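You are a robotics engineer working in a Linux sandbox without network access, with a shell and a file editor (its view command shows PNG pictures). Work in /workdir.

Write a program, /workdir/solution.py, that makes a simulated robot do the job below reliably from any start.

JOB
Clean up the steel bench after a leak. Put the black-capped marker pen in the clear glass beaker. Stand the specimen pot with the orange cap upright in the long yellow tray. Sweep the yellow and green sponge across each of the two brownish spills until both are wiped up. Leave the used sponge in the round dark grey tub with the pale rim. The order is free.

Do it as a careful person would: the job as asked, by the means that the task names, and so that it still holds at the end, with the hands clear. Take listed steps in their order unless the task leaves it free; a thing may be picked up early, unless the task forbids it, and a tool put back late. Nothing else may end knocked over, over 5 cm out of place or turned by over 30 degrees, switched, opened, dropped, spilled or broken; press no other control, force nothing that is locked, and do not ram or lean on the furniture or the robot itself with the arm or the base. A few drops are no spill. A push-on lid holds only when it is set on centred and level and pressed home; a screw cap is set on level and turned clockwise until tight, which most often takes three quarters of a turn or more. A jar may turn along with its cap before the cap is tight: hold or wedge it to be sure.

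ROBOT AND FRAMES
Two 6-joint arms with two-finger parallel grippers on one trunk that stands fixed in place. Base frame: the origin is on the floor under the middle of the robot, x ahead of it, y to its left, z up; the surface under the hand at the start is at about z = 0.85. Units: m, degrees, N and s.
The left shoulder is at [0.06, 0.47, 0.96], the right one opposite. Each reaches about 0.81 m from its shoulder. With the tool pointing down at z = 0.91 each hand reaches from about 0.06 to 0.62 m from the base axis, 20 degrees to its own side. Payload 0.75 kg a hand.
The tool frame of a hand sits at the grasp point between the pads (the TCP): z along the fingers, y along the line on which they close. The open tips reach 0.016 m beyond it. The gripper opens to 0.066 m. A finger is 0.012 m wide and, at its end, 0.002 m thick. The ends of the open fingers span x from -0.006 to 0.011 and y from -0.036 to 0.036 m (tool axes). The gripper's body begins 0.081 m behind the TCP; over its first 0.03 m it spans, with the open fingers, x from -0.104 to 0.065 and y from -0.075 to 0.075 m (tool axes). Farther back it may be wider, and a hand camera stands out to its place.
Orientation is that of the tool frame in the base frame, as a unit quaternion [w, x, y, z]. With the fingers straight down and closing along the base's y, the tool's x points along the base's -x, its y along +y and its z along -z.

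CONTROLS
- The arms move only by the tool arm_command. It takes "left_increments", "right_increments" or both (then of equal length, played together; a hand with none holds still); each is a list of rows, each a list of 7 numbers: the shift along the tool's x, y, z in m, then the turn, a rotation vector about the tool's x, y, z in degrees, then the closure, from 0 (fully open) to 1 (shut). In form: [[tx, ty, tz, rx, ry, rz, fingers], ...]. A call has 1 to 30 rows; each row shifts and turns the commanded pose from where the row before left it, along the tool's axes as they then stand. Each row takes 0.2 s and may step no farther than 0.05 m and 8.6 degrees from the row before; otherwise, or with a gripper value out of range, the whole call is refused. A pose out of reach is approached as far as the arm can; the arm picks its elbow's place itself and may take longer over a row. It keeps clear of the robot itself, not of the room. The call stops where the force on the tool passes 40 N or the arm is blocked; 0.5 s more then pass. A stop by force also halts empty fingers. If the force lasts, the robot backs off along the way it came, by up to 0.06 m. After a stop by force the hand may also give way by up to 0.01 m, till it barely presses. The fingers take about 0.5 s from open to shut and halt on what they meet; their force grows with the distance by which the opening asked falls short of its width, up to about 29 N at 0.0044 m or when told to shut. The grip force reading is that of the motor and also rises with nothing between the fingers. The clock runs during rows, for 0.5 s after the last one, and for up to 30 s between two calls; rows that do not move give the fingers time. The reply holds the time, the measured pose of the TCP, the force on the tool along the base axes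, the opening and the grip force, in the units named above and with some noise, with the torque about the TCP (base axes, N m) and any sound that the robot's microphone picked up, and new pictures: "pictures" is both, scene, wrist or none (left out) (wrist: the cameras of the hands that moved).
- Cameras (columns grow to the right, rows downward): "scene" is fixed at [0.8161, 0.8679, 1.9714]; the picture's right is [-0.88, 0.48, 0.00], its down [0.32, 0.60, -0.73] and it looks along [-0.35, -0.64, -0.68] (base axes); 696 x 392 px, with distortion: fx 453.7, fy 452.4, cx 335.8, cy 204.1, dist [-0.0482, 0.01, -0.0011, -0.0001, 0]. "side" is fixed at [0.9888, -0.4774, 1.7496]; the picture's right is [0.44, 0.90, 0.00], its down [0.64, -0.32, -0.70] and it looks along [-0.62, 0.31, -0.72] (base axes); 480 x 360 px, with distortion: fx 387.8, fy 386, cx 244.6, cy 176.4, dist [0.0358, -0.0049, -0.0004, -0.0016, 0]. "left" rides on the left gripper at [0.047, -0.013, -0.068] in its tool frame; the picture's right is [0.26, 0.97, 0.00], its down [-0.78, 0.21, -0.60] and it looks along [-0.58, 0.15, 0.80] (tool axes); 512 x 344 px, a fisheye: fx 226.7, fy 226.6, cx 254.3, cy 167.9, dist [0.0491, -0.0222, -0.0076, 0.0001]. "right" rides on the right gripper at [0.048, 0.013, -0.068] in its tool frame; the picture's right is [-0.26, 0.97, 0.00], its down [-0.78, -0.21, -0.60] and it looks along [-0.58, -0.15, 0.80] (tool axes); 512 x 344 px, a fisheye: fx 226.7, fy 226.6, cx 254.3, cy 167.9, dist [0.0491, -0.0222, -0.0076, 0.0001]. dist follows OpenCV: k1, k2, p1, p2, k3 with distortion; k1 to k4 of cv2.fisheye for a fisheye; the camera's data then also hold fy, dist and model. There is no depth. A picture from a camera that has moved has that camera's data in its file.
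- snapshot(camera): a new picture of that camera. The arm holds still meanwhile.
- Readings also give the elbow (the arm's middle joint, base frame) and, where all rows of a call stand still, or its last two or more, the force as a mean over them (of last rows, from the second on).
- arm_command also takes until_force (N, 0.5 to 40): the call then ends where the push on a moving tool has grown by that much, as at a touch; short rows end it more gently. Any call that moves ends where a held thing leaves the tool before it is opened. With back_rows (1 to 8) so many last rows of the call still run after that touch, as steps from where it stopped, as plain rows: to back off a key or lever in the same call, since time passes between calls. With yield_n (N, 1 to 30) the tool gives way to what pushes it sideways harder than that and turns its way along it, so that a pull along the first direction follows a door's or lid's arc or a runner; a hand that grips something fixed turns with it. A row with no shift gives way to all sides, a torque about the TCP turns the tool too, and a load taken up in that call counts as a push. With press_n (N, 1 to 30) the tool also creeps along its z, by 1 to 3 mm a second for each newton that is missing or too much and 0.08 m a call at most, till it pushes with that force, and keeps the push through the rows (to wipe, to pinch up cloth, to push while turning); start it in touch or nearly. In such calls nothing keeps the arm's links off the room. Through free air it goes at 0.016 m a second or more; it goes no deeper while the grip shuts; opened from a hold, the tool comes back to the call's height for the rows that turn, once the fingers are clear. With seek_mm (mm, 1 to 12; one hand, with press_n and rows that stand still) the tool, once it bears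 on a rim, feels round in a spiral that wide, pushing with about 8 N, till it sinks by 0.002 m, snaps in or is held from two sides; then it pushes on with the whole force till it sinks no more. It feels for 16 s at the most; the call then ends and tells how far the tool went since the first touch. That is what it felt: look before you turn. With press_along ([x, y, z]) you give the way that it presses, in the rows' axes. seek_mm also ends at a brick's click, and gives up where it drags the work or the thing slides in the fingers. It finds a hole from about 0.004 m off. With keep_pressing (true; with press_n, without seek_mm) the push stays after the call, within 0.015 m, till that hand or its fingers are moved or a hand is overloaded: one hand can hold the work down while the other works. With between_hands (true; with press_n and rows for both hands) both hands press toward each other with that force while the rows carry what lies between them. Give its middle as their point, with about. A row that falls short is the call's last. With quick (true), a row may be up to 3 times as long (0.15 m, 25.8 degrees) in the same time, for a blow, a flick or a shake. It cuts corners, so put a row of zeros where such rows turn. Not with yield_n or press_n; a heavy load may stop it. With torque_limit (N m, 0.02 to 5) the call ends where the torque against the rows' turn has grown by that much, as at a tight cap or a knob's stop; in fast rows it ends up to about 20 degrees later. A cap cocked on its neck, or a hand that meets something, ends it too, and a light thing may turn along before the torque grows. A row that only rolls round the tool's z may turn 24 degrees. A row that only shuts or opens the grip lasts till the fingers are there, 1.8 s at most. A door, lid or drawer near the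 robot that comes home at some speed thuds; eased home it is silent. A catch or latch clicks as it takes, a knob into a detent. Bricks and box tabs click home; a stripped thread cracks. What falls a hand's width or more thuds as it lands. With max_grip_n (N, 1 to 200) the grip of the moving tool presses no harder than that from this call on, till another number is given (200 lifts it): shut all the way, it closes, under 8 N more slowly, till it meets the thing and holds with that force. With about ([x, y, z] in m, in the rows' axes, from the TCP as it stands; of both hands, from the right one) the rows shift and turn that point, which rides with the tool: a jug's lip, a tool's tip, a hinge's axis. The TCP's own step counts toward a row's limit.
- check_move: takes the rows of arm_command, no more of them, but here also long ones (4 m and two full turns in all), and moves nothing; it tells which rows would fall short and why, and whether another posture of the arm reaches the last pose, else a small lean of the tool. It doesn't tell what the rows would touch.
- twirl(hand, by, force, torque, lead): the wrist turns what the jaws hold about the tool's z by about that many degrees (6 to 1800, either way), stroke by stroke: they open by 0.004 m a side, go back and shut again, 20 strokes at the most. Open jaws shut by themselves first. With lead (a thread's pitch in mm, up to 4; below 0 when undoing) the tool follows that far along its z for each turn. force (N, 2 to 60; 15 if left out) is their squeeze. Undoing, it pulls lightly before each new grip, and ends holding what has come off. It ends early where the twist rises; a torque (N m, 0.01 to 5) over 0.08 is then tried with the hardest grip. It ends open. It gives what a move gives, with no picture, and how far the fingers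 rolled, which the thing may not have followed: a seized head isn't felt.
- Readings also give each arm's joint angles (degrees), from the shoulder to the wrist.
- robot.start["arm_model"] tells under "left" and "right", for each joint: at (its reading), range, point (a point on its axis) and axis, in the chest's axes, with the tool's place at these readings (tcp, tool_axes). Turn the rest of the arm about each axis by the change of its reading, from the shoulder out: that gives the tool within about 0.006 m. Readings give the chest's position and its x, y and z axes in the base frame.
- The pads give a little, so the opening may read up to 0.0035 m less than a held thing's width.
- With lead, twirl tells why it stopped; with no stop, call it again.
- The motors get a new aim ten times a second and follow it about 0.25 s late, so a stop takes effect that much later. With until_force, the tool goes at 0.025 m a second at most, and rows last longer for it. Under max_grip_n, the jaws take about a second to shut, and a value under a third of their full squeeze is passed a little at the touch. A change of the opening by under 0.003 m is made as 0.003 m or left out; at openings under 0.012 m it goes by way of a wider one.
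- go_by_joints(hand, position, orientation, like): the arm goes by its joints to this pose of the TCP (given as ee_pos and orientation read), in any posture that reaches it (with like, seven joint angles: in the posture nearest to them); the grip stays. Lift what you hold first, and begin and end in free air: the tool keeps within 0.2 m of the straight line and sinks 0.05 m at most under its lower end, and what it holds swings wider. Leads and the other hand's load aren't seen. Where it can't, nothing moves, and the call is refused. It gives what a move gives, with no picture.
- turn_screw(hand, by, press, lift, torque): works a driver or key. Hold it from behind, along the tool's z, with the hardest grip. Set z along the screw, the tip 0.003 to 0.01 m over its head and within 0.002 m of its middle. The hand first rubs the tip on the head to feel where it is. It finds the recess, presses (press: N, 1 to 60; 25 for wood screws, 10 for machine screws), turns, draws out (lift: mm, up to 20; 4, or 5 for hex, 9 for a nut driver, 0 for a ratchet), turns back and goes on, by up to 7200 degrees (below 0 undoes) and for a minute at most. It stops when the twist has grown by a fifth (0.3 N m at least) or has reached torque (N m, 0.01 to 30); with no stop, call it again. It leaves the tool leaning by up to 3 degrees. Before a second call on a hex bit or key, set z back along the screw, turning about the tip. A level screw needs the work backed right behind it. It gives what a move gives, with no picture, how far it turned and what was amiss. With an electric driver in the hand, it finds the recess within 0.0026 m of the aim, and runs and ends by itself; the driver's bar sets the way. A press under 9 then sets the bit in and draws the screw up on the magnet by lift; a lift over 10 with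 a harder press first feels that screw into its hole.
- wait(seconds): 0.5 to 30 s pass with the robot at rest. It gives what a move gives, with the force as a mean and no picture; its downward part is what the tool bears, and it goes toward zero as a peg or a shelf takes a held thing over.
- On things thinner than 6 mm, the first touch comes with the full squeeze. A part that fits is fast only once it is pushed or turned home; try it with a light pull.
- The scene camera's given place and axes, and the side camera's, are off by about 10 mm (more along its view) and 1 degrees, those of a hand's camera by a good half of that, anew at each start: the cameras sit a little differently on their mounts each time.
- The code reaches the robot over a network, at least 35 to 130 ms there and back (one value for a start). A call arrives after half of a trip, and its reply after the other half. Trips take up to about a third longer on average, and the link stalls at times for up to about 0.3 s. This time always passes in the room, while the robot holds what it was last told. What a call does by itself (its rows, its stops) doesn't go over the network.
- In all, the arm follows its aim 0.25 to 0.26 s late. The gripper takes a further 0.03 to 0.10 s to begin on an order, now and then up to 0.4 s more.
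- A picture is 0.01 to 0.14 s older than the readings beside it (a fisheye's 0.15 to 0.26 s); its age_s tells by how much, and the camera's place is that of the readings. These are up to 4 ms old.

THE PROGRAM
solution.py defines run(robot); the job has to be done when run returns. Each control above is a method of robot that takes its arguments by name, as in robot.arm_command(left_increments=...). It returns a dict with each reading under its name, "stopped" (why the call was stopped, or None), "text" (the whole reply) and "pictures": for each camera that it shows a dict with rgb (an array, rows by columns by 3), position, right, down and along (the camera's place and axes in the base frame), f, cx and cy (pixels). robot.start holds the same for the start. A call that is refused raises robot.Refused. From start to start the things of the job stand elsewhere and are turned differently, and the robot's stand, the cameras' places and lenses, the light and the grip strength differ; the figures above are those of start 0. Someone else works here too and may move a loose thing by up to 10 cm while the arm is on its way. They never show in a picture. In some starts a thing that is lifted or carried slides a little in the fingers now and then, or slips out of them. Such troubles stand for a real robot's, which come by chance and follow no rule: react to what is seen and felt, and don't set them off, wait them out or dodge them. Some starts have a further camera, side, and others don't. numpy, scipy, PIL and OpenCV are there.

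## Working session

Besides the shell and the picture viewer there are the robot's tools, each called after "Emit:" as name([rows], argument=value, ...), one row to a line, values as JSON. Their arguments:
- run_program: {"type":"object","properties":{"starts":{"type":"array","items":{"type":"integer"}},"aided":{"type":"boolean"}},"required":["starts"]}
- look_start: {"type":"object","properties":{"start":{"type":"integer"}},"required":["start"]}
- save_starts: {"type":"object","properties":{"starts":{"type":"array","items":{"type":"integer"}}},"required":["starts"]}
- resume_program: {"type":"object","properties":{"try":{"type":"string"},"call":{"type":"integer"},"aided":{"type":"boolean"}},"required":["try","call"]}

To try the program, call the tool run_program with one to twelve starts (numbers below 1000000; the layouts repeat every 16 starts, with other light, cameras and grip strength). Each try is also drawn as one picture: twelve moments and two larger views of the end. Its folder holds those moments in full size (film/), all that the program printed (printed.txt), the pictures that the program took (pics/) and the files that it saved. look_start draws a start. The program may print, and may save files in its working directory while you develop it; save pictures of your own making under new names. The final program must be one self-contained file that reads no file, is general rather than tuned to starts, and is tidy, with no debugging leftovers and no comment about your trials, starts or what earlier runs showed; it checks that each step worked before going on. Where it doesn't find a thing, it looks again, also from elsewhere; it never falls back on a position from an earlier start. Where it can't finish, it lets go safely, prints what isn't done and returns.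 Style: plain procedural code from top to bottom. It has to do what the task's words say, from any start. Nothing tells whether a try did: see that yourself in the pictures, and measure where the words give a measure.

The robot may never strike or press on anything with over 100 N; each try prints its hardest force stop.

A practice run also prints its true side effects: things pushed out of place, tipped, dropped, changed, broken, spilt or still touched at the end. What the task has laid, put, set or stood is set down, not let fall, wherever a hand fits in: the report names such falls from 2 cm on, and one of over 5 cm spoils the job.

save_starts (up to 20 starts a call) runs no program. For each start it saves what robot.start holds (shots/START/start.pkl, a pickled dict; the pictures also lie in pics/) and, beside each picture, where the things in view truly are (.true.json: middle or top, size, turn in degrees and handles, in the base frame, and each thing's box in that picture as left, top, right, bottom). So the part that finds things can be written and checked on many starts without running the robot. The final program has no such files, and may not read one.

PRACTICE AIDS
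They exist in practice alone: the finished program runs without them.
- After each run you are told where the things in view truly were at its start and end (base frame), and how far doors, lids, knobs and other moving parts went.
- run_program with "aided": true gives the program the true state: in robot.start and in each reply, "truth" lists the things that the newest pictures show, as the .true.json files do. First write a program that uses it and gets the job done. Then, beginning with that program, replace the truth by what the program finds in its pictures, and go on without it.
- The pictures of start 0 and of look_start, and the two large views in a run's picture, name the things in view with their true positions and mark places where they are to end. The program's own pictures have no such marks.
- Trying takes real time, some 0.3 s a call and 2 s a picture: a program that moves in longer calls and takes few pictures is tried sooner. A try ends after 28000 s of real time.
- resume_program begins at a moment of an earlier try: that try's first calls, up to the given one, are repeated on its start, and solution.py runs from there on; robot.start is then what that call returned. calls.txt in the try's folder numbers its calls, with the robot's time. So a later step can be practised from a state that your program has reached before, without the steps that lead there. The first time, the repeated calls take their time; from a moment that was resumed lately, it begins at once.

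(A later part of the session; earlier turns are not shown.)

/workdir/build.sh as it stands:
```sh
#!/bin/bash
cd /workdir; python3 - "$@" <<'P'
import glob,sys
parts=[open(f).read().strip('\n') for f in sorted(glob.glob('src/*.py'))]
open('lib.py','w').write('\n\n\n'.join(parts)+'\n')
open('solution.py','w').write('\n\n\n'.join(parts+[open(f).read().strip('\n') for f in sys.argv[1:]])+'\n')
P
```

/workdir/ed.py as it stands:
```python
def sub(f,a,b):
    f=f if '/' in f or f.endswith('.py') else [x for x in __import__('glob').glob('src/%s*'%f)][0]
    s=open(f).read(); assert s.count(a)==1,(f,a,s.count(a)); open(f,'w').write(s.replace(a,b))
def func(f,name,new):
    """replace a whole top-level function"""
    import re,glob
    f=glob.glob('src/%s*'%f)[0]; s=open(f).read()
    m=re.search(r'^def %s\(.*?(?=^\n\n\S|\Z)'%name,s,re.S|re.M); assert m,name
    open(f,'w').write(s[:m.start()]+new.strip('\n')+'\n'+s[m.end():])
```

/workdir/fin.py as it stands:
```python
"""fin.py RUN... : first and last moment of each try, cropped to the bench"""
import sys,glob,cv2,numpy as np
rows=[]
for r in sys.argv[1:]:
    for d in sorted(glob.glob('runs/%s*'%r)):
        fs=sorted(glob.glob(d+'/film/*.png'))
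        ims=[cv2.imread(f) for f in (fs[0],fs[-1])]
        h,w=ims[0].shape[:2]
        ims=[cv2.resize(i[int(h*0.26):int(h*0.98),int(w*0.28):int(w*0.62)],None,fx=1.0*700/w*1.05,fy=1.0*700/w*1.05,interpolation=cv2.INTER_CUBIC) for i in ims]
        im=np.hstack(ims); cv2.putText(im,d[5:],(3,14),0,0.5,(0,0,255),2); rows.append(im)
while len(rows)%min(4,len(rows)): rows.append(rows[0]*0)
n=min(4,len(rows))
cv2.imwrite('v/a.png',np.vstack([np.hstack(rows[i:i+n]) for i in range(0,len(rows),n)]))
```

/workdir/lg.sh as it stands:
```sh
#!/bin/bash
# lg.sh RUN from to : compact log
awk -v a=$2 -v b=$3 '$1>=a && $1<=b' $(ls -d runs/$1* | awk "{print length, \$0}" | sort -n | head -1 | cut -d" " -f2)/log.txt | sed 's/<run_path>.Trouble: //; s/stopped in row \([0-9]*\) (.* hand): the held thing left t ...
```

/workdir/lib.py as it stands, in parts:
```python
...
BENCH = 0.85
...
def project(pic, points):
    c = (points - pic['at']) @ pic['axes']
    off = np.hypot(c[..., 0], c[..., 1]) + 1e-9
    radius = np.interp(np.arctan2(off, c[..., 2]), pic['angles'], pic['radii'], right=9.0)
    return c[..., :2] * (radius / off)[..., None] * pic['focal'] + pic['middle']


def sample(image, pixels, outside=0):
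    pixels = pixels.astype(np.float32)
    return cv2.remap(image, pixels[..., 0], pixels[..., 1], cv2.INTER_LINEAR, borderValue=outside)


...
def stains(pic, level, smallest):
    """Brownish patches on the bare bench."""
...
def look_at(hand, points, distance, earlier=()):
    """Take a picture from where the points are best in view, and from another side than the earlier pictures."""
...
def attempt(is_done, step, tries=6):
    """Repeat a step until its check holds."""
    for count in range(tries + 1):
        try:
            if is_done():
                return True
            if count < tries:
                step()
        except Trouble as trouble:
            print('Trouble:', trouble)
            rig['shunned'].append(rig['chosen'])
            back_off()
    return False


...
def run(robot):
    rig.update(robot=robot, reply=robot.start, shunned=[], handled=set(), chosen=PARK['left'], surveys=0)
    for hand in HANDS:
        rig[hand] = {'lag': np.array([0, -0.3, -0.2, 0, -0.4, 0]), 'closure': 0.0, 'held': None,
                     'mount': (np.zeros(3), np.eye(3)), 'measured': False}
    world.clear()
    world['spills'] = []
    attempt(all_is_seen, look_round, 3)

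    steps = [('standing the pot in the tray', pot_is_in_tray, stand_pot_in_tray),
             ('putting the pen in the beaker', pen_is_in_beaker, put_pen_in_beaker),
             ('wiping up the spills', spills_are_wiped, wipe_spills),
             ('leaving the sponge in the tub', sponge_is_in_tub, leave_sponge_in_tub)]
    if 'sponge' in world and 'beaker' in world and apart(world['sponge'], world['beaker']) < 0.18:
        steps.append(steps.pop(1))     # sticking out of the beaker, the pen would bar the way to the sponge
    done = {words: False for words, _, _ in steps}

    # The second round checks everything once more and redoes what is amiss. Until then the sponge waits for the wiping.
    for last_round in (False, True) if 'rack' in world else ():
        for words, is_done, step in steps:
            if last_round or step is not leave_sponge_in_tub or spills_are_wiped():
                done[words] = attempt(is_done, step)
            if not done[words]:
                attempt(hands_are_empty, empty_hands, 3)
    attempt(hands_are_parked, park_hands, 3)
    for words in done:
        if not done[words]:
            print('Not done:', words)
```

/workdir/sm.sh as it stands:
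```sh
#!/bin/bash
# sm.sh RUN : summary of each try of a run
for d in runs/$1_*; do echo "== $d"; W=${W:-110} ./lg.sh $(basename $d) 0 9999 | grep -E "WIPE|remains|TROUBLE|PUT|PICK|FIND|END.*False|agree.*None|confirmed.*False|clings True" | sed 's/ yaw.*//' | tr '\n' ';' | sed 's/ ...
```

Emit:
run_program(starts=[39,40,41,42,43,44])

```text
start 39: the program ran to its end; ended at 559 s after 422 calls; force stops 0; side effects: none; picture: runs/032_start39/film.png
truly, at the start (base frame, m): marker pen middle [0.511, 0.071, 0.859], turned -70.0 degrees; lab beaker middle [0.518, 0.272, 0.897], turned -121.0 degrees; specimen pot middle [0.355, -0.18, 0.884], turned 90.0 degrees; drip tray top [0.362, 0.316, 0.854], turned 68.0 degrees; sponge middle [0.396, 0.077, 0.866]; waste tub middle [0.43, -0.472, 0.92], turned 83.0 degrees; pot cap middle [0.355, -0.18, 0.915], turned 90.0 degrees; yellow drip tray middle [0.361, 0.315, 0.871], turned 68.0 degrees; tube cap middle [0.617, 0.102, 0.948], turned -99.0 degrees; tube cap middle [0.617, 0.138, 0.948], turned -110.0 degrees; sample tube middle [0.617, 0.102, 0.903], turned -99.0 degrees; sample tube middle [0.617, 0.138, 0.903], turned -110.0 degrees; tube cap middle [0.653, 0.066, 0.948], turned -66.0 degrees; tube cap middle [0.653, 0.138, 0.948], turned -77.0 degrees; tube cap middle [0.653, 0.174, 0.948], turned -88.0 degrees
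truly, at the end (base frame, m): marker pen middle [0.511, 0.256, 0.921], turned 75.0 degrees; lab beaker middle [0.518, 0.271, 0.897], turned -121.0 degrees; specimen pot middle [0.36, 0.304, 0.888], turned 58.0 degrees; drip tray top [0.362, 0.316, 0.854], turned 68.0 degrees; sponge middle [0.423, -0.471, 0.87]; waste tub middle [0.43, -0.472, 0.92], turned 83.0 degrees; pot cap middle [0.36, 0.304, 0.919], turned 58.0 degrees; yellow drip tray middle [0.362, 0.314, 0.871], turned 68.0 degrees; wire loop middle [0.631, -0.478, 0.96], turned 90.0 degrees; wire loop middle [0.631, -0.522, 0.96], turned 90.0 degrees; pot cap middle [0.62, 0.58, 0.915], turned -85.0 degrees; specimen pot middle [0.62, 0.58, 0.884], turned -85.0 degrees; loop stand middle [0.625, -0.5, 0.872], turned -90.0 degrees; blue cloth middle [0.443, 0.762, 0.851], its own corners [[0.572, 0.643, 0.851], [0.564, 0.882, 0.852], [0.322, 0.876, 0.851], [0.33, 0.637, 0.851]], 100% lying open; turntable disc middle [0.64, -0.34, 0.877], turned to 0.0 degrees (shut 0.0, open 360.0); white tube rack middle [0.635, 0.31, 0.875], turned -90.0 degrees
truly, parts that move: turntable disc turns from 0 (shut) to 360 (open) degrees: 0 at the start, 0 to 0 on the way, 0 at the end; outfeed button slides from 0 (shut) to 3 (open) mm: -0 at the start, -0 to -0 on the way, -0 at the end; top bench unit drawer slides from 0 (shut) to 475 (open) mm: 0 at the start, 0 to 0 on the way, 0 at the end; steriliser switch turns from 0 (shut) to 90 (open) degrees: 0 at the start, 0 to 0 on the way, 0 at the end; block heater switch turns from 0 (shut) to 90 (open) degrees: 0 at the start, 0 to 0 on the way, 0 at the end; incubator switch turns from 0 (shut) to 90 (open) degrees: 0 at the start, 0 to 0 on the way, 0 at the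 end

start 40: the program ran to its end; ended at 494 s after 376 calls; force stops 0; side effects: none; picture: runs/032_start40/film.png
truly, at the start (base frame, m): marker pen middle [0.459, 0.075, 0.859], turned -7.0 degrees; lab beaker middle [0.433, 0.225, 0.897], turned 132.0 degrees; specimen pot middle [0.305, -0.13, 0.884], turned 90.0 degrees; drip tray top [0.388, 0.418, 0.854], turned -112.0 degrees; sponge middle [0.303, 0.194, 0.866]; waste tub middle [0.385, -0.485, 0.92], turned -107.0 degrees; pot cap middle [0.305, -0.13, 0.915], turned 90.0 degrees; tube cap middle [0.567, 0.152, 0.948], turned -99.0 degrees; tube cap middle [0.567, 0.188, 0.948], turned -110.0 degrees; tube cap middle [0.603, 0.116, 0.948], turned -66.0 degrees; sample tube middle [0.567, 0.152, 0.903], turned -99.0 degrees; tube cap middle [0.603, 0.188, 0.948], turned -77.0 degrees; sample tube middle [0.567, 0.188, 0.903], turned -110.0 degrees; tube cap middle [0.603, 0.224, 0.948], turned -88.0 degrees; sample tube middle [0.603, 0.116, 0.903], turned -66.0 degrees; sample tube middle [0.603, 0.188, 0.903], turned -77.0 degrees
truly, at the end (base frame, m): marker pen middle [0.421, 0.217, 0.92], turned 53.0 degrees; lab beaker middle [0.433, 0.225, 0.897], turned 132.0 degrees; specimen pot middle [0.391, 0.415, 0.888], turned -83.0 degrees; drip tray top [0.388, 0.418, 0.854], turned -112.0 degrees; sponge middle [0.378, -0.492, 0.87]; waste tub middle [0.385, -0.485, 0.92], turned -107.0 degrees; pot cap middle [0.391, 0.415, 0.919], turned -83.0 degrees; yellow drip tray middle [0.388, 0.42, 0.871], turned -112.0 degrees; wire loop middle [0.582, -0.472, 0.96], turned 90.0 degrees; wire loop middle [0.582, -0.428, 0.96], turned 90.0 degrees; pot cap middle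 [0.57, 0.63, 0.915], turned -85.0 degrees; loop stand middle [0.575, -0.45, 0.872], turned -90.0 degrees; specimen pot middle [0.57, 0.63, 0.884], turned -85.0 degrees; white tube rack middle [0.585, 0.36, 0.875], turned -90.0 degrees; incubator switch middle [0.65, -0.7, 1.111], turned to 0.0 degrees (shut 0.0, open 90.0); turntable disc middle [0.59, -0.29, 0.877], turned to 0.0 degrees (shut 0.0, open 360.0)
truly, parts that move: turntable disc turns from 0 (shut) to 360 (open) degrees: 0 at the start, 0 to 0 on the way, 0 at the end; incubator switch turns from 0 (shut) to 90 (open) degrees: 0 at the start, 0 to 0 on the way, 0 at the end; steriliser switch turns from 0 (shut) to 90 (open) degrees: 0 at the start, 0 to 0 on the way, 0 at the end; incubator door turns from 0 (shut) to 110 (open) degrees: 0 at the start, 0 to 0 on the way, 0 at the end

start 41: the program ran to its end; ended at 512 s after 385 calls; force stops 0; side effects: none; picture: runs/032_start41/film.png
truly, at the start (base frame, m): marker pen middle [0.402, 0.242, 0.859], turned 96.0 degrees; lab beaker middle [0.414, 0.422, 0.897], turned 140.0 degrees; specimen pot middle [0.255, -0.03, 0.884], turned 90.0 degrees; drip tray top [0.256, 0.481, 0.854], turned -99.0 degrees; sponge middle [0.307, 0.22, 0.866]; waste tub middle [0.328, -0.425, 0.92], turned 117.0 degrees; tube cap middle [0.517, 0.288, 0.948], turned -110.0 degrees; tube cap middle [0.517, 0.252, 0.948], turned -99.0 degrees; wire loop middle [0.531, -0.372, 0.96], turned 90.0 degrees; incubator switch middle [0.6, -0.6, 1.111], turned to 0.0 degrees (shut 0.0, open 90.0); tube cap middle [0.553, 0.288, 0.948], turned -77.0 degrees; tube cap middle [0.553, 0.324, 0.948], turned -88.0 degrees; tube cap middle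 [0.553, 0.216, 0.948], turned -66.0 degrees; wire loop middle [0.531, -0.328, 0.96], turned 90.0 degrees; sample tube middle [0.517, 0.288, 0.903], turned -110.0 degrees; sample tube middle [0.517, 0.252, 0.903], turned -99.0 degrees
truly, at the end (base frame, m): marker pen middle [0.413, 0.409, 0.92], turned 93.0 degrees; lab beaker middle [0.414, 0.421, 0.897], turned 140.0 degrees; specimen pot middle [0.253, 0.494, 0.888], turned 56.0 degrees; drip tray top [0.256, 0.481, 0.854], turned -99.0 degrees; sponge middle [0.322, -0.433, 0.87]; waste tub middle [0.328, -0.425, 0.92], turned 117.0 degrees; pot cap middle [0.253, 0.494, 0.919], turned 56.0 degrees; yellow drip tray middle [0.256, 0.482, 0.871], turned -99.0 degrees; wire loop middle [0.531, -0.372, 0.96], turned 90.0 degrees; incubator switch middle [0.6, -0.6, 1.111], turned to 0.0 degrees (shut 0.0, open 90.0); wire loop middle [0.531, -0.328, 0.96], turned 90.0 degrees; tube cap middle [0.517, 0.288, 0.948], turned -110.0 degrees; tube cap middle [0.553, 0.324, 0.948], turned -88.0 degrees; white tube rack middle [0.535, 0.46, 0.875], turned -90.0 degrees; tube cap middle [0.517, 0.252, 0.948], turned -99.0 degrees; tube cap middle [0.553, 0.288, 0.948], turned -77.0 degrees
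truly, parts that move: incubator switch turns from 0 (shut) to 90 (open) degrees: 0 at the start, 0 to 0 on the way, 0 at the end; turntable disc turns from 0 (shut) to 360 (open) degrees: 0 at the start, 0 to 0 on the way, 0 at the end; incubator door turns from 0 (shut) to 110 (open) degrees: 0 at the start, 0 to 0 on the way, 0 at the end; top bench unit drawer slides from 0 (shut) to 475 (open) mm: 0 at the start, 0 to 0 on the way, 0 at the end; steriliser switch turns from 0 (shut) to 90 (open) degrees: 0 at the start, 0 to 0 on the way, 0 at the end
Trouble: the pen slipped out of the fingers

start 42: the program ran to its end; ended at 489 s after 359 calls; force stops 0; side effects: none; picture: runs/032_start42/film.png
truly, at the start (base frame, m): marker pen middle [0.458, 0.051, 0.859], turned -179.0 degrees; lab beaker middle [0.286, 0.232, 0.897], turned -60.0 degrees; specimen pot middle [0.255, -0.13, 0.884], turned 90.0 degrees; drip tray top [0.31, 0.363, 0.854], turned 16.0 degrees; sponge middle [0.31, 0.125, 0.866]; waste tub middle [0.333, -0.574, 0.92], turned 56.0 degrees; pot cap middle [0.255, -0.13, 0.915], turned 90.0 degrees; yellow drip tray middle [0.309, 0.363, 0.871], turned 16.0 degrees; pot cap middle [0.52, 0.63, 0.915], turned -85.0 degrees; white tube rack middle [0.535, 0.36, 0.875], turned -90.0 degrees; specimen pot middle [0.52, 0.63, 0.884], turned -85.0 degrees; petri dish lid middle [0.54, -0.15, 0.861], turned -90.0 degrees; tube cap middle [0.553, 0.224, 0.948], turned -88.0 degrees; tube cap middle [0.517, 0.188, 0.948], turned -110.0 degrees; petri dish lid middle [0.535, -0.035, 0.861], turned -65.0 degrees; blood agar dish middle [0.54, -0.15, 0.857], turned -90.0 degrees
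truly, at the end (base frame, m): marker pen middle [0.301, 0.232, 0.92], turned 13.0 degrees; lab beaker middle [0.287, 0.231, 0.897], turned -61.0 degrees; specimen pot middle [0.319, 0.366, 0.888], turned 55.0 degrees; drip tray top [0.31, 0.363, 0.854], turned 16.0 degrees; sponge middle [0.337, -0.577, 0.87]; waste tub middle [0.333, -0.574, 0.92], turned 56.0 degrees; pot cap middle [0.319, 0.366, 0.919], turned 55.0 degrees; wire loop middle [0.531, -0.472, 0.96], turned 90.0 degrees; wire loop middle [0.531, -0.428, 0.96], turned 90.0 degrees; yellow drip tray middle [0.309, 0.362, 0.871], turned 16.0 degrees; loop stand middle [0.525, -0.45, 0.872], turned -90.0 degrees; pot cap middle [0.52, 0.63, 0.915], turned -85.0 degrees; white tube rack middle [0.535, 0.36, 0.875], turned -90.0 degrees; specimen pot middle [0.52, 0.63, 0.884], turned -85.0 degrees; incubator switch middle [0.6, -0.7, 1.111], turned to 0.0 degrees (shut 0.0, open 90.0); tube cap middle [0.553, 0.224, 0.948], turned -88.0 degrees
truly, parts that move: turntable disc turns from 0 (shut) to 360 (open) degrees: 0 at the start, 0 to 0 on the way, 0 at the end; incubator switch turns from 0 (shut) to 90 (open) degrees: 0 at the start, 0 to 0 on the way, 0 at the end; block heater switch turns from 0 (shut) to 90 (open) degrees: 0 at the start, 0 to 0 on the way, 0 at the end; steriliser switch turns from 0 (shut) to 90 (open) degrees: 0 at the start, 0 to 0 on the way, 0 at the end; incubator door turns from 0 (shut) to 110 (open) degrees: 0 at the start, 0 to 0 on the way, 0 at the end

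start 43: the program ran to its end; ended at 507 s after 363 calls; force stops 0; side effects: none; picture: runs/032_start43/film.png
truly, at the start (base frame, m): marker pen middle [0.38, 0.13, 0.859], turned -88.0 degrees; lab beaker middle [0.384, 0.421, 0.897], turned -174.0 degrees; specimen pot middle [0.255, -0.08, 0.884], turned 90.0 degrees; drip tray top [0.286, 0.41, 0.854], turned 88.0 degrees; sponge middle [0.242, 0.053, 0.866]; waste tub middle [0.336, -0.535, 0.92], turned 47.0 degrees; wire loop middle [0.531, -0.422, 0.96], turned 90.0 degrees; pot cap middle [0.255, -0.08, 0.915], turned 90.0 degrees; wire loop middle [0.531, -0.378, 0.96], turned 90.0 degrees; tube cap middle [0.517, 0.202, 0.948], turned -99.0 degrees; incubator switch middle [0.6, -0.65, 1.111], turned to 0.0 degrees (shut 0.0, open 90.0); tube cap middle [0.517, 0.238, 0.948], turned -110.0 degrees; tube cap middle [0.553, 0.166, 0.948], turned -66.0 degrees; loop stand middle [0.525, -0.4, 0.872], turned -90.0 degrees; sample tube middle [0.517, 0.202, 0.903], turned -99.0 degrees; tube cap middle [0.553, 0.238, 0.948], turned -77.0 degrees
truly, at the end (base frame, m): marker pen middle [0.376, 0.407, 0.921], turned 61.0 degrees; lab beaker middle [0.384, 0.421, 0.897], turned -174.0 degrees; specimen pot middle [0.289, 0.412, 0.888], turned -146.0 degrees; drip tray top [0.286, 0.41, 0.854], turned 87.0 degrees; sponge middle [0.337, -0.527, 0.87]; waste tub middle [0.338, -0.532, 0.92], turned 48.0 degrees; pot cap middle [0.289, 0.412, 0.919], turned -146.0 degrees; yellow drip tray middle [0.286, 0.408, 0.871], turned 87.0 degrees; wire loop middle [0.531, -0.422, 0.96], turned 90.0 degrees; wire loop middle [0.531, -0.378, 0.96], turned 90.0 degrees; incubator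 switch middle [0.6, -0.65, 1.111], turned to 0.0 degrees (shut 0.0, open 90.0); white tube rack middle [0.535, 0.41, 0.875], turned -90.0 degrees; loop stand middle [0.525, -0.4, 0.872], turned -90.0 degrees; tube cap middle [0.553, 0.274, 0.948], turned -88.0 degrees; tube cap middle [0.517, 0.238, 0.948], turned -110.0 degrees; pot cap middle [0.52, 0.68, 0.915], turned -85.0 degrees
truly, parts that move: incubator switch turns from 0 (shut) to 90 (open) degrees: 0 at the start, 0 to 0 on the way, 0 at the end; turntable disc turns from 0 (shut) to 360 (open) degrees: 0 at the start, 0 to 0 on the way, 0 at the end; steriliser switch turns from 0 (shut) to 90 (open) degrees: 0 at the start, 0 to 0 on the way, 0 at the end; incubator door turns from 0 (shut) to 110 (open) degrees: 0 at the start, 0 to 0 on the way, 0 at the end

start 44: the program ran to its end; ended at 491 s after 348 calls; force stops 0; side effects: none; picture: runs/032_start44/film.png
truly, at the start (base frame, m): marker pen middle [0.394, 0.204, 0.859], turned 90.0 degrees; lab beaker middle [0.475, 0.27, 0.897], turned 55.0 degrees; specimen pot middle [0.305, -0.03, 0.884], turned 90.0 degrees; drip tray top [0.353, 0.534, 0.854], turned -74.0 degrees; sponge middle [0.314, 0.276, 0.866]; waste tub middle [0.383, -0.422, 0.92], turned 24.0 degrees; pot cap middle [0.305, -0.03, 0.915], turned 90.0 degrees; tube cap middle [0.567, 0.252, 0.948], turned -99.0 degrees; wire loop middle [0.581, -0.372, 0.96], turned 90.0 degrees; tube cap middle [0.567, 0.288, 0.948], turned -110.0 degrees; incubator switch middle [0.65, -0.6, 1.111], turned to 0.0 degrees (shut 0.0, open 90.0); wire loop middle [0.581, -0.328, 0.96], turned 90.0 degrees; tube cap middle [0.603, 0.216, 0.948], turned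 -66.0 degrees; sample tube middle [0.567, 0.252, 0.903], turned -99.0 degrees; tube cap middle [0.603, 0.288, 0.948], turned -77.0 degrees; sample tube middle [0.567, 0.288, 0.903], turned -110.0 degrees
truly, at the end (base frame, m): marker pen middle [0.467, 0.255, 0.921], turned 84.0 degrees; lab beaker middle [0.476, 0.269, 0.897], turned 56.0 degrees; specimen pot middle [0.352, 0.538, 0.888], turned -34.0 degrees; drip tray top [0.353, 0.534, 0.854], turned -74.0 degrees; sponge middle [0.379, -0.422, 0.87]; waste tub middle [0.383, -0.422, 0.92], turned 24.0 degrees; pot cap middle [0.352, 0.538, 0.919], turned -34.0 degrees; yellow drip tray middle [0.353, 0.535, 0.871], turned -74.0 degrees; wire loop middle [0.581, -0.372, 0.96], turned 90.0 degrees; incubator switch middle [0.65, -0.6, 1.111], turned to 0.0 degrees (shut 0.0, open 90.0); wire loop middle [0.581, -0.328, 0.96], turned 90.0 degrees; tube cap middle [0.567, 0.288, 0.948], turned -110.0 degrees; tube cap middle [0.603, 0.324, 0.948], turned -88.0 degrees; white tube rack middle [0.585, 0.46, 0.875], turned -90.0 degrees; tube cap middle [0.567, 0.252, 0.948], turned -99.0 degrees; incubator door middle [0.592, -0.696, 0.981], turned to 0.0 degrees (shut 0.0, open 110.0)
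truly, parts that move: incubator switch turns from 0 (shut) to 90 (open) degrees: 0 at the start, 0 to 0 on the way, 0 at the end; turntable disc turns from 0 (shut) to 360 (open) degrees: 0 at the start, 0 to 0 on the way, 0 at the end; incubator door turns from 0 (shut) to 110 (open) degrees: 0 at the start, 0 to 0 on the way, 0 at the end; steriliser switch turns from 0 (shut) to 90 (open) degrees: 0 at the start, 0 to 0 on the way, 0 at the end
```

```bash
cd /workdir && ./sm.sh 032 && python3 fin.py 032; grep -n "TROUBLE" runs/032_start41/log.txt
```

```text
== runs/032_start39
 37.6 PICK right pot [0.358,-0.185,0.914];88.5 PUT right 1 [0.378,-0.12,0.914];103.0 PICK left pot [0.379,-0.117,0.914];177.8 PICK left pen [0.519,0.066,0.859];257.4 PICK right sponge [0.396,0.066,0.882];297.9 WIPE right [0.453,-0.106] 4468 (p34);365.8 remains 0 (p39);365.8 WIPE right [0.480,-0.272] 5704;505.9 remains 0 (p44);
 559.3 END park_hands True cpu 0 real 1444
== runs/032_start40
 36.3 PICK left pot [0.305,-0.130,0.914];136.0 PICK left sponge [0.297,0.194,0.882];170.1 PUT left 1 [0.317,0.03,0.882];185.2 PICK right sponge [0.317,0.028,0.882];220.0 WIPE right [0.400,-0.047] 4672 (p30);269.1 remains 0 (p32);269.1 WIPE right [0.427,-0.219] 5016;382.7 remains 0 (p37);410.8 PICK left pen [0.461,0.082,0.859];
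 494.3 END park_hands True cpu 0 real 1374
== runs/032_start41
 33.4 PICK left pot [0.254,-0.034,0.914];130.9 PICK left pen [0.378,0.237,0.859];161.0 TROUBLE the pen slipped out of the fingers [1 stops];165.1 FIND pen;176.0 PICK left pen [0.382,0.246,0.859];243.1 PICK left sponge [0.305,0.206,0.882];275.7 WIPE left [0.333,0.052] 4408 (p39);333.6 remains 0 (p44);333.6 PUT left 40 [0.269,-0,0.882];348.9 PICK right sponge [0.270,-0.002,0.882];381.9 WIPE right [0.378,-0.132] 4652 (p53);468.9 remains 0 (p58);
 512.2 END park_hands True cpu 0 real 1443
== runs/032_start42
 33.5 PICK left pot [0.266,-0.128,0.914];120.4 PICK left sponge [0.317,0.124,0.882];156.0 PUT left 1 [0.286,-0,0.882];172.5 PICK right sponge [0.287,-0.002,0.882];212.0 WIPE right [0.358,-0.053] 3728 (p32);277.1 remains 0 (p37);277.1 WIPE right [0.386,-0.220] 4936;374.5 remains 0 (p42);402.0 PICK left pen [0.463,0.049,0.859];
 489.3 END park_hands True cpu 0 real 1293
== runs/032_start43
 37.0 PICK left pot [0.254,-0.072,0.914];136.4 PICK left pen [0.386,0.129,0.859];218.2 PICK left sponge [0.242,0.070,0.882];252.6 WIPE left [0.356,0.007] 5148 (p30);306.6 remains 0 (p34);306.6 PUT left 40 [0.262,-0,0.882];323.8 PICK right sponge [0.263,-0.000,0.882];361.6 WIPE right [0.384,-0.162] 5492 (p43) [1 stops];466.6 remains 0 (p48);
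 507.4 END park_hands True cpu 0 real 1379
== runs/032_start44
 36.1 PICK left pot [0.293,-0.030,0.914];136.2 PICK left sponge [0.298,0.266,0.882];171.0 WIPE left [0.380,0.043] 4384 (p24);262.9 remains 0 (p29);262.9 PUT left 40 [0.313,-0,0.882];280.8 PICK right sponge [0.314,-0.000,0.882];317.8 WIPE right [0.416,-0.122] 5012 (p37);364.9 remains 0 (p39);395.6 PICK left pen [0.373,0.206,0.859];
 490.9 END park_hands True cpu 0 real 1346
83: 161.0 TROUBLE <run_path>.Trouble: the pen slipped out of the fingers
```

View /workdir/v/a.png

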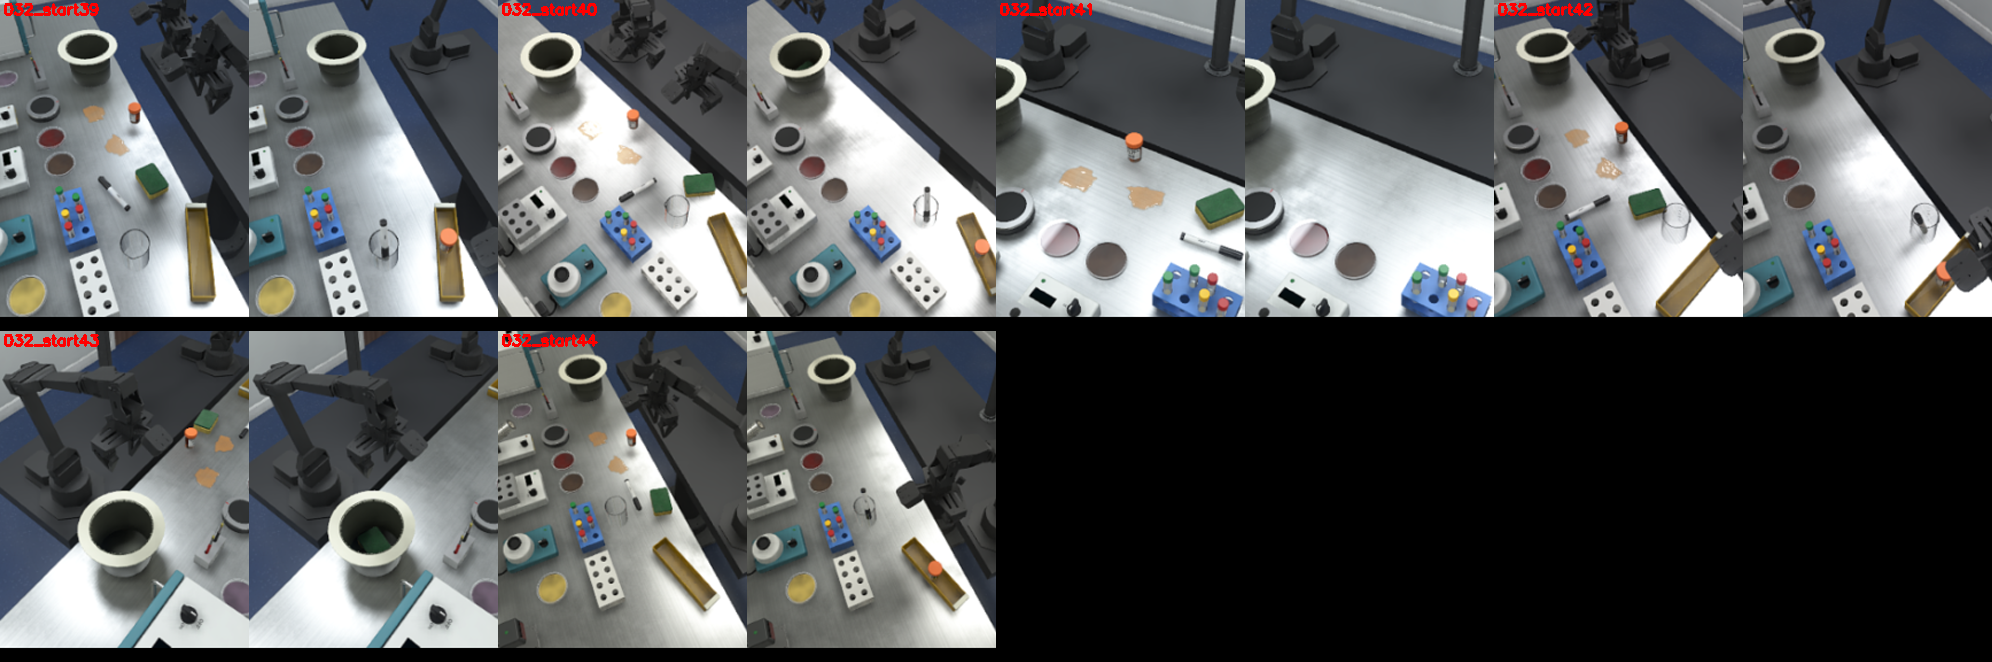

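```bash
cd /workdir && grep -h "TROUBLE" runs/02[3-9]_*/log.txt runs/03*/log.txt | sed 's/.*Trouble: //' | cut -c1-70 | sort | uniq -c | sort -rn; grep -l -E "moved|not where|slipped" runs/*/log.txt | tr '\n' ' '; python3 - <<'E'
import numpy as np, lib as S
try: print(S.sample(np.zeros((10,10),np.float32), np.zeros((1,0,2)),1))
except Exception as e: print('ERR',repr(e)[:200])
E
```

```text
     13 the pen is nowhere to be seen
     12 no way to take the pen
      6 no clear way for the right hand
      5 no way to take the pot
      4 the tub is not where it was
      4 the pot has been moved
      3 the pot is not where it was
      3 the pen met the rim of the beaker
      2 the sponge slipped out of the fingers
      2 the pen slipped out of the fingers
      2 the pen is not where it was
      2 the beaker is not where it was
      1 the tub has been moved
      1 the pot slipped out of the fingers
      1 the beaker has been moved
      1  124.5 TROUBLE NoneType: None
      1   84.4 TROUBLE NoneType: None
      1   83.9 TROUBLE NoneType: None
      1   82.0 TROUBLE NoneType: None
      1   81.5 TROUBLE NoneType: None
      1   79.9 TROUBLE NoneType: None
      1   79.7 TROUBLE NoneType: None
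runs/010_start0/log.txt runs/011_start0/log.txt runs/012_start1/log.txt runs/012_start2/log.txt runs/012_start3/log.txt runs/012_start4/log.txt runs/015_start12/log.txt runs/015_start3/log.txt runs/021_start12/log.txt runs/021_start7/log.txt runs/021_start8/log.txt runs/022_start1/log.txt runs/022_start10/log.txt runs/022_start3/log.txt runs/023_start10/log.txt runs/023_start4/log.txt runs/025_start11/log.txt runs/025_start3/log.txt runs/025_start5/log.txt runs/027_start25/log.txt runs/027_start28/log.txt runs/027_start30/log.txt runs/028_start16/log.txt runs/030_start26/log.txt runs/030_start27/log.txt runs/031_start36/log.txt runs/032_start41/log.txt ERR error("OpenCV(4.12.0) /io/opencv/modules/imgproc/src/imgwarp.cpp:1703: error: (-215:Assertion failed) !_map1.empty() in function 'remap'\n")
```

```bash
cd /workdir && cat > e_.py <<'E'
from ed import *
func('90','remains','''
def remains(hand, spill):
    """The points at which pictures from different sides still show something of a spill."""
    points = np.column_stack([spill, np.full(len(spill), BENCH)])[::5]
    unseen, left, pics = np.ones(len(points), bool), [spill[:0]], []
    for count in range(5):
        pic = look_at(hand, points if count < 2 else points[unseen], 0.15, pics)
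        pics.append(pic)
        left += [patch['points'] for patch in stains(pic, 0.3, 0.00002)
                 if np.linalg.norm(spill - patch['middle'], axis=1).min() < 0.03]
        glare = pic['rgb'].min(-1) > max(0.97 * pic['rgb'].max(), 200)
        unseen &= sample(np.float32(pic['hidden'] | glare), project(pic, points)[None], 1)[0] > 0
        if count and unseen.mean() < 0.03:
            break
    return np.vstack(left)
''')
E
python3 e_.py; ./build.sh debug.py; python3 - <<'E'
import glob,re,numpy as np,ast
for f in sorted(glob.glob('runs/02[1-9]_*/log.txt')+glob.glob('runs/03*/log.txt')):
    last={}; out=[]; picked=set()
    for l in open(f):
        m=re.search(r'^ *([\d.]+) +(agree|update) (\w+) (\[.*?\])',l)
        if m:
            n=m[3]; p=np.array(ast.literal_eval(m[4]))
            if n in last and n not in picked and np.linalg.norm((p-last[n])[:2])>0.035: out.append('%s t%s %s->%s'%(n,m[1],last[n][:2].round(2),p[:2].round(2)))
            last[n]=p
        m=re.search(r'fingers \w+ \(0.0(38)?, (\d+)\)',l)
        if m: picked.add({'18':'pot','25':'pot','22':'pen','200':'sponge'}.get(m[2]))
    if out: print(f[5:-8],'; '.join(out)[:200])
E
```

```text
022_start3 pen t167.0 [0.43 0.09]->[ 0.41 -0.01]
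029_start21 sponge t178.4 [0.31 0.15]->[0.32 0.21]
029_start4 sponge t221.7 [0.42 0.09]->[0.46 0.06]
030_start26 beaker t405.0 [0.29 0.24]->[0.5  0.02]; beaker t465.0 [0.5  0.02]->[0.29 0.24]
031_start38 beaker t391.2 [0.37 0.33]->[0.37 0.29]
032_start43 tray t99.4 [0.29 0.41]->[0.28 0.45]; tray t136.4 [0.29 0.45]->[0.29 0.41]
```

```bash
cd /workdir && cat > e_.py <<'E'
from ed import *
sub('90',"""    attempt(hands_are_parked, park_hands, 3)
    for words in done:""","""    done['putting down what the hands hold'] = attempt(hands_are_empty, empty_hands, 3)
    done['drawing the hands clear'] = attempt(hands_are_parked, park_hands, 3)
    for words in done:""")
sub('90',"""        except Trouble as trouble:""","""        except (Trouble, ValueError, cv2.error) as trouble:""")
sub('90',"""    \"\"\"Repeat a step until its check holds.\"\"\"""","""    \"\"\"Repeat a step until its check holds. After trouble, or a picture that can't be fitted, back off first.\"\"\"""")
E
python3 e_.py; ./build.sh debug.py; awk 'length>120{print FILENAME":"FNR": "$0}' src/*.py; python3 -c "import solution" ; rm -f log.txt
```

```text
(no output)
```

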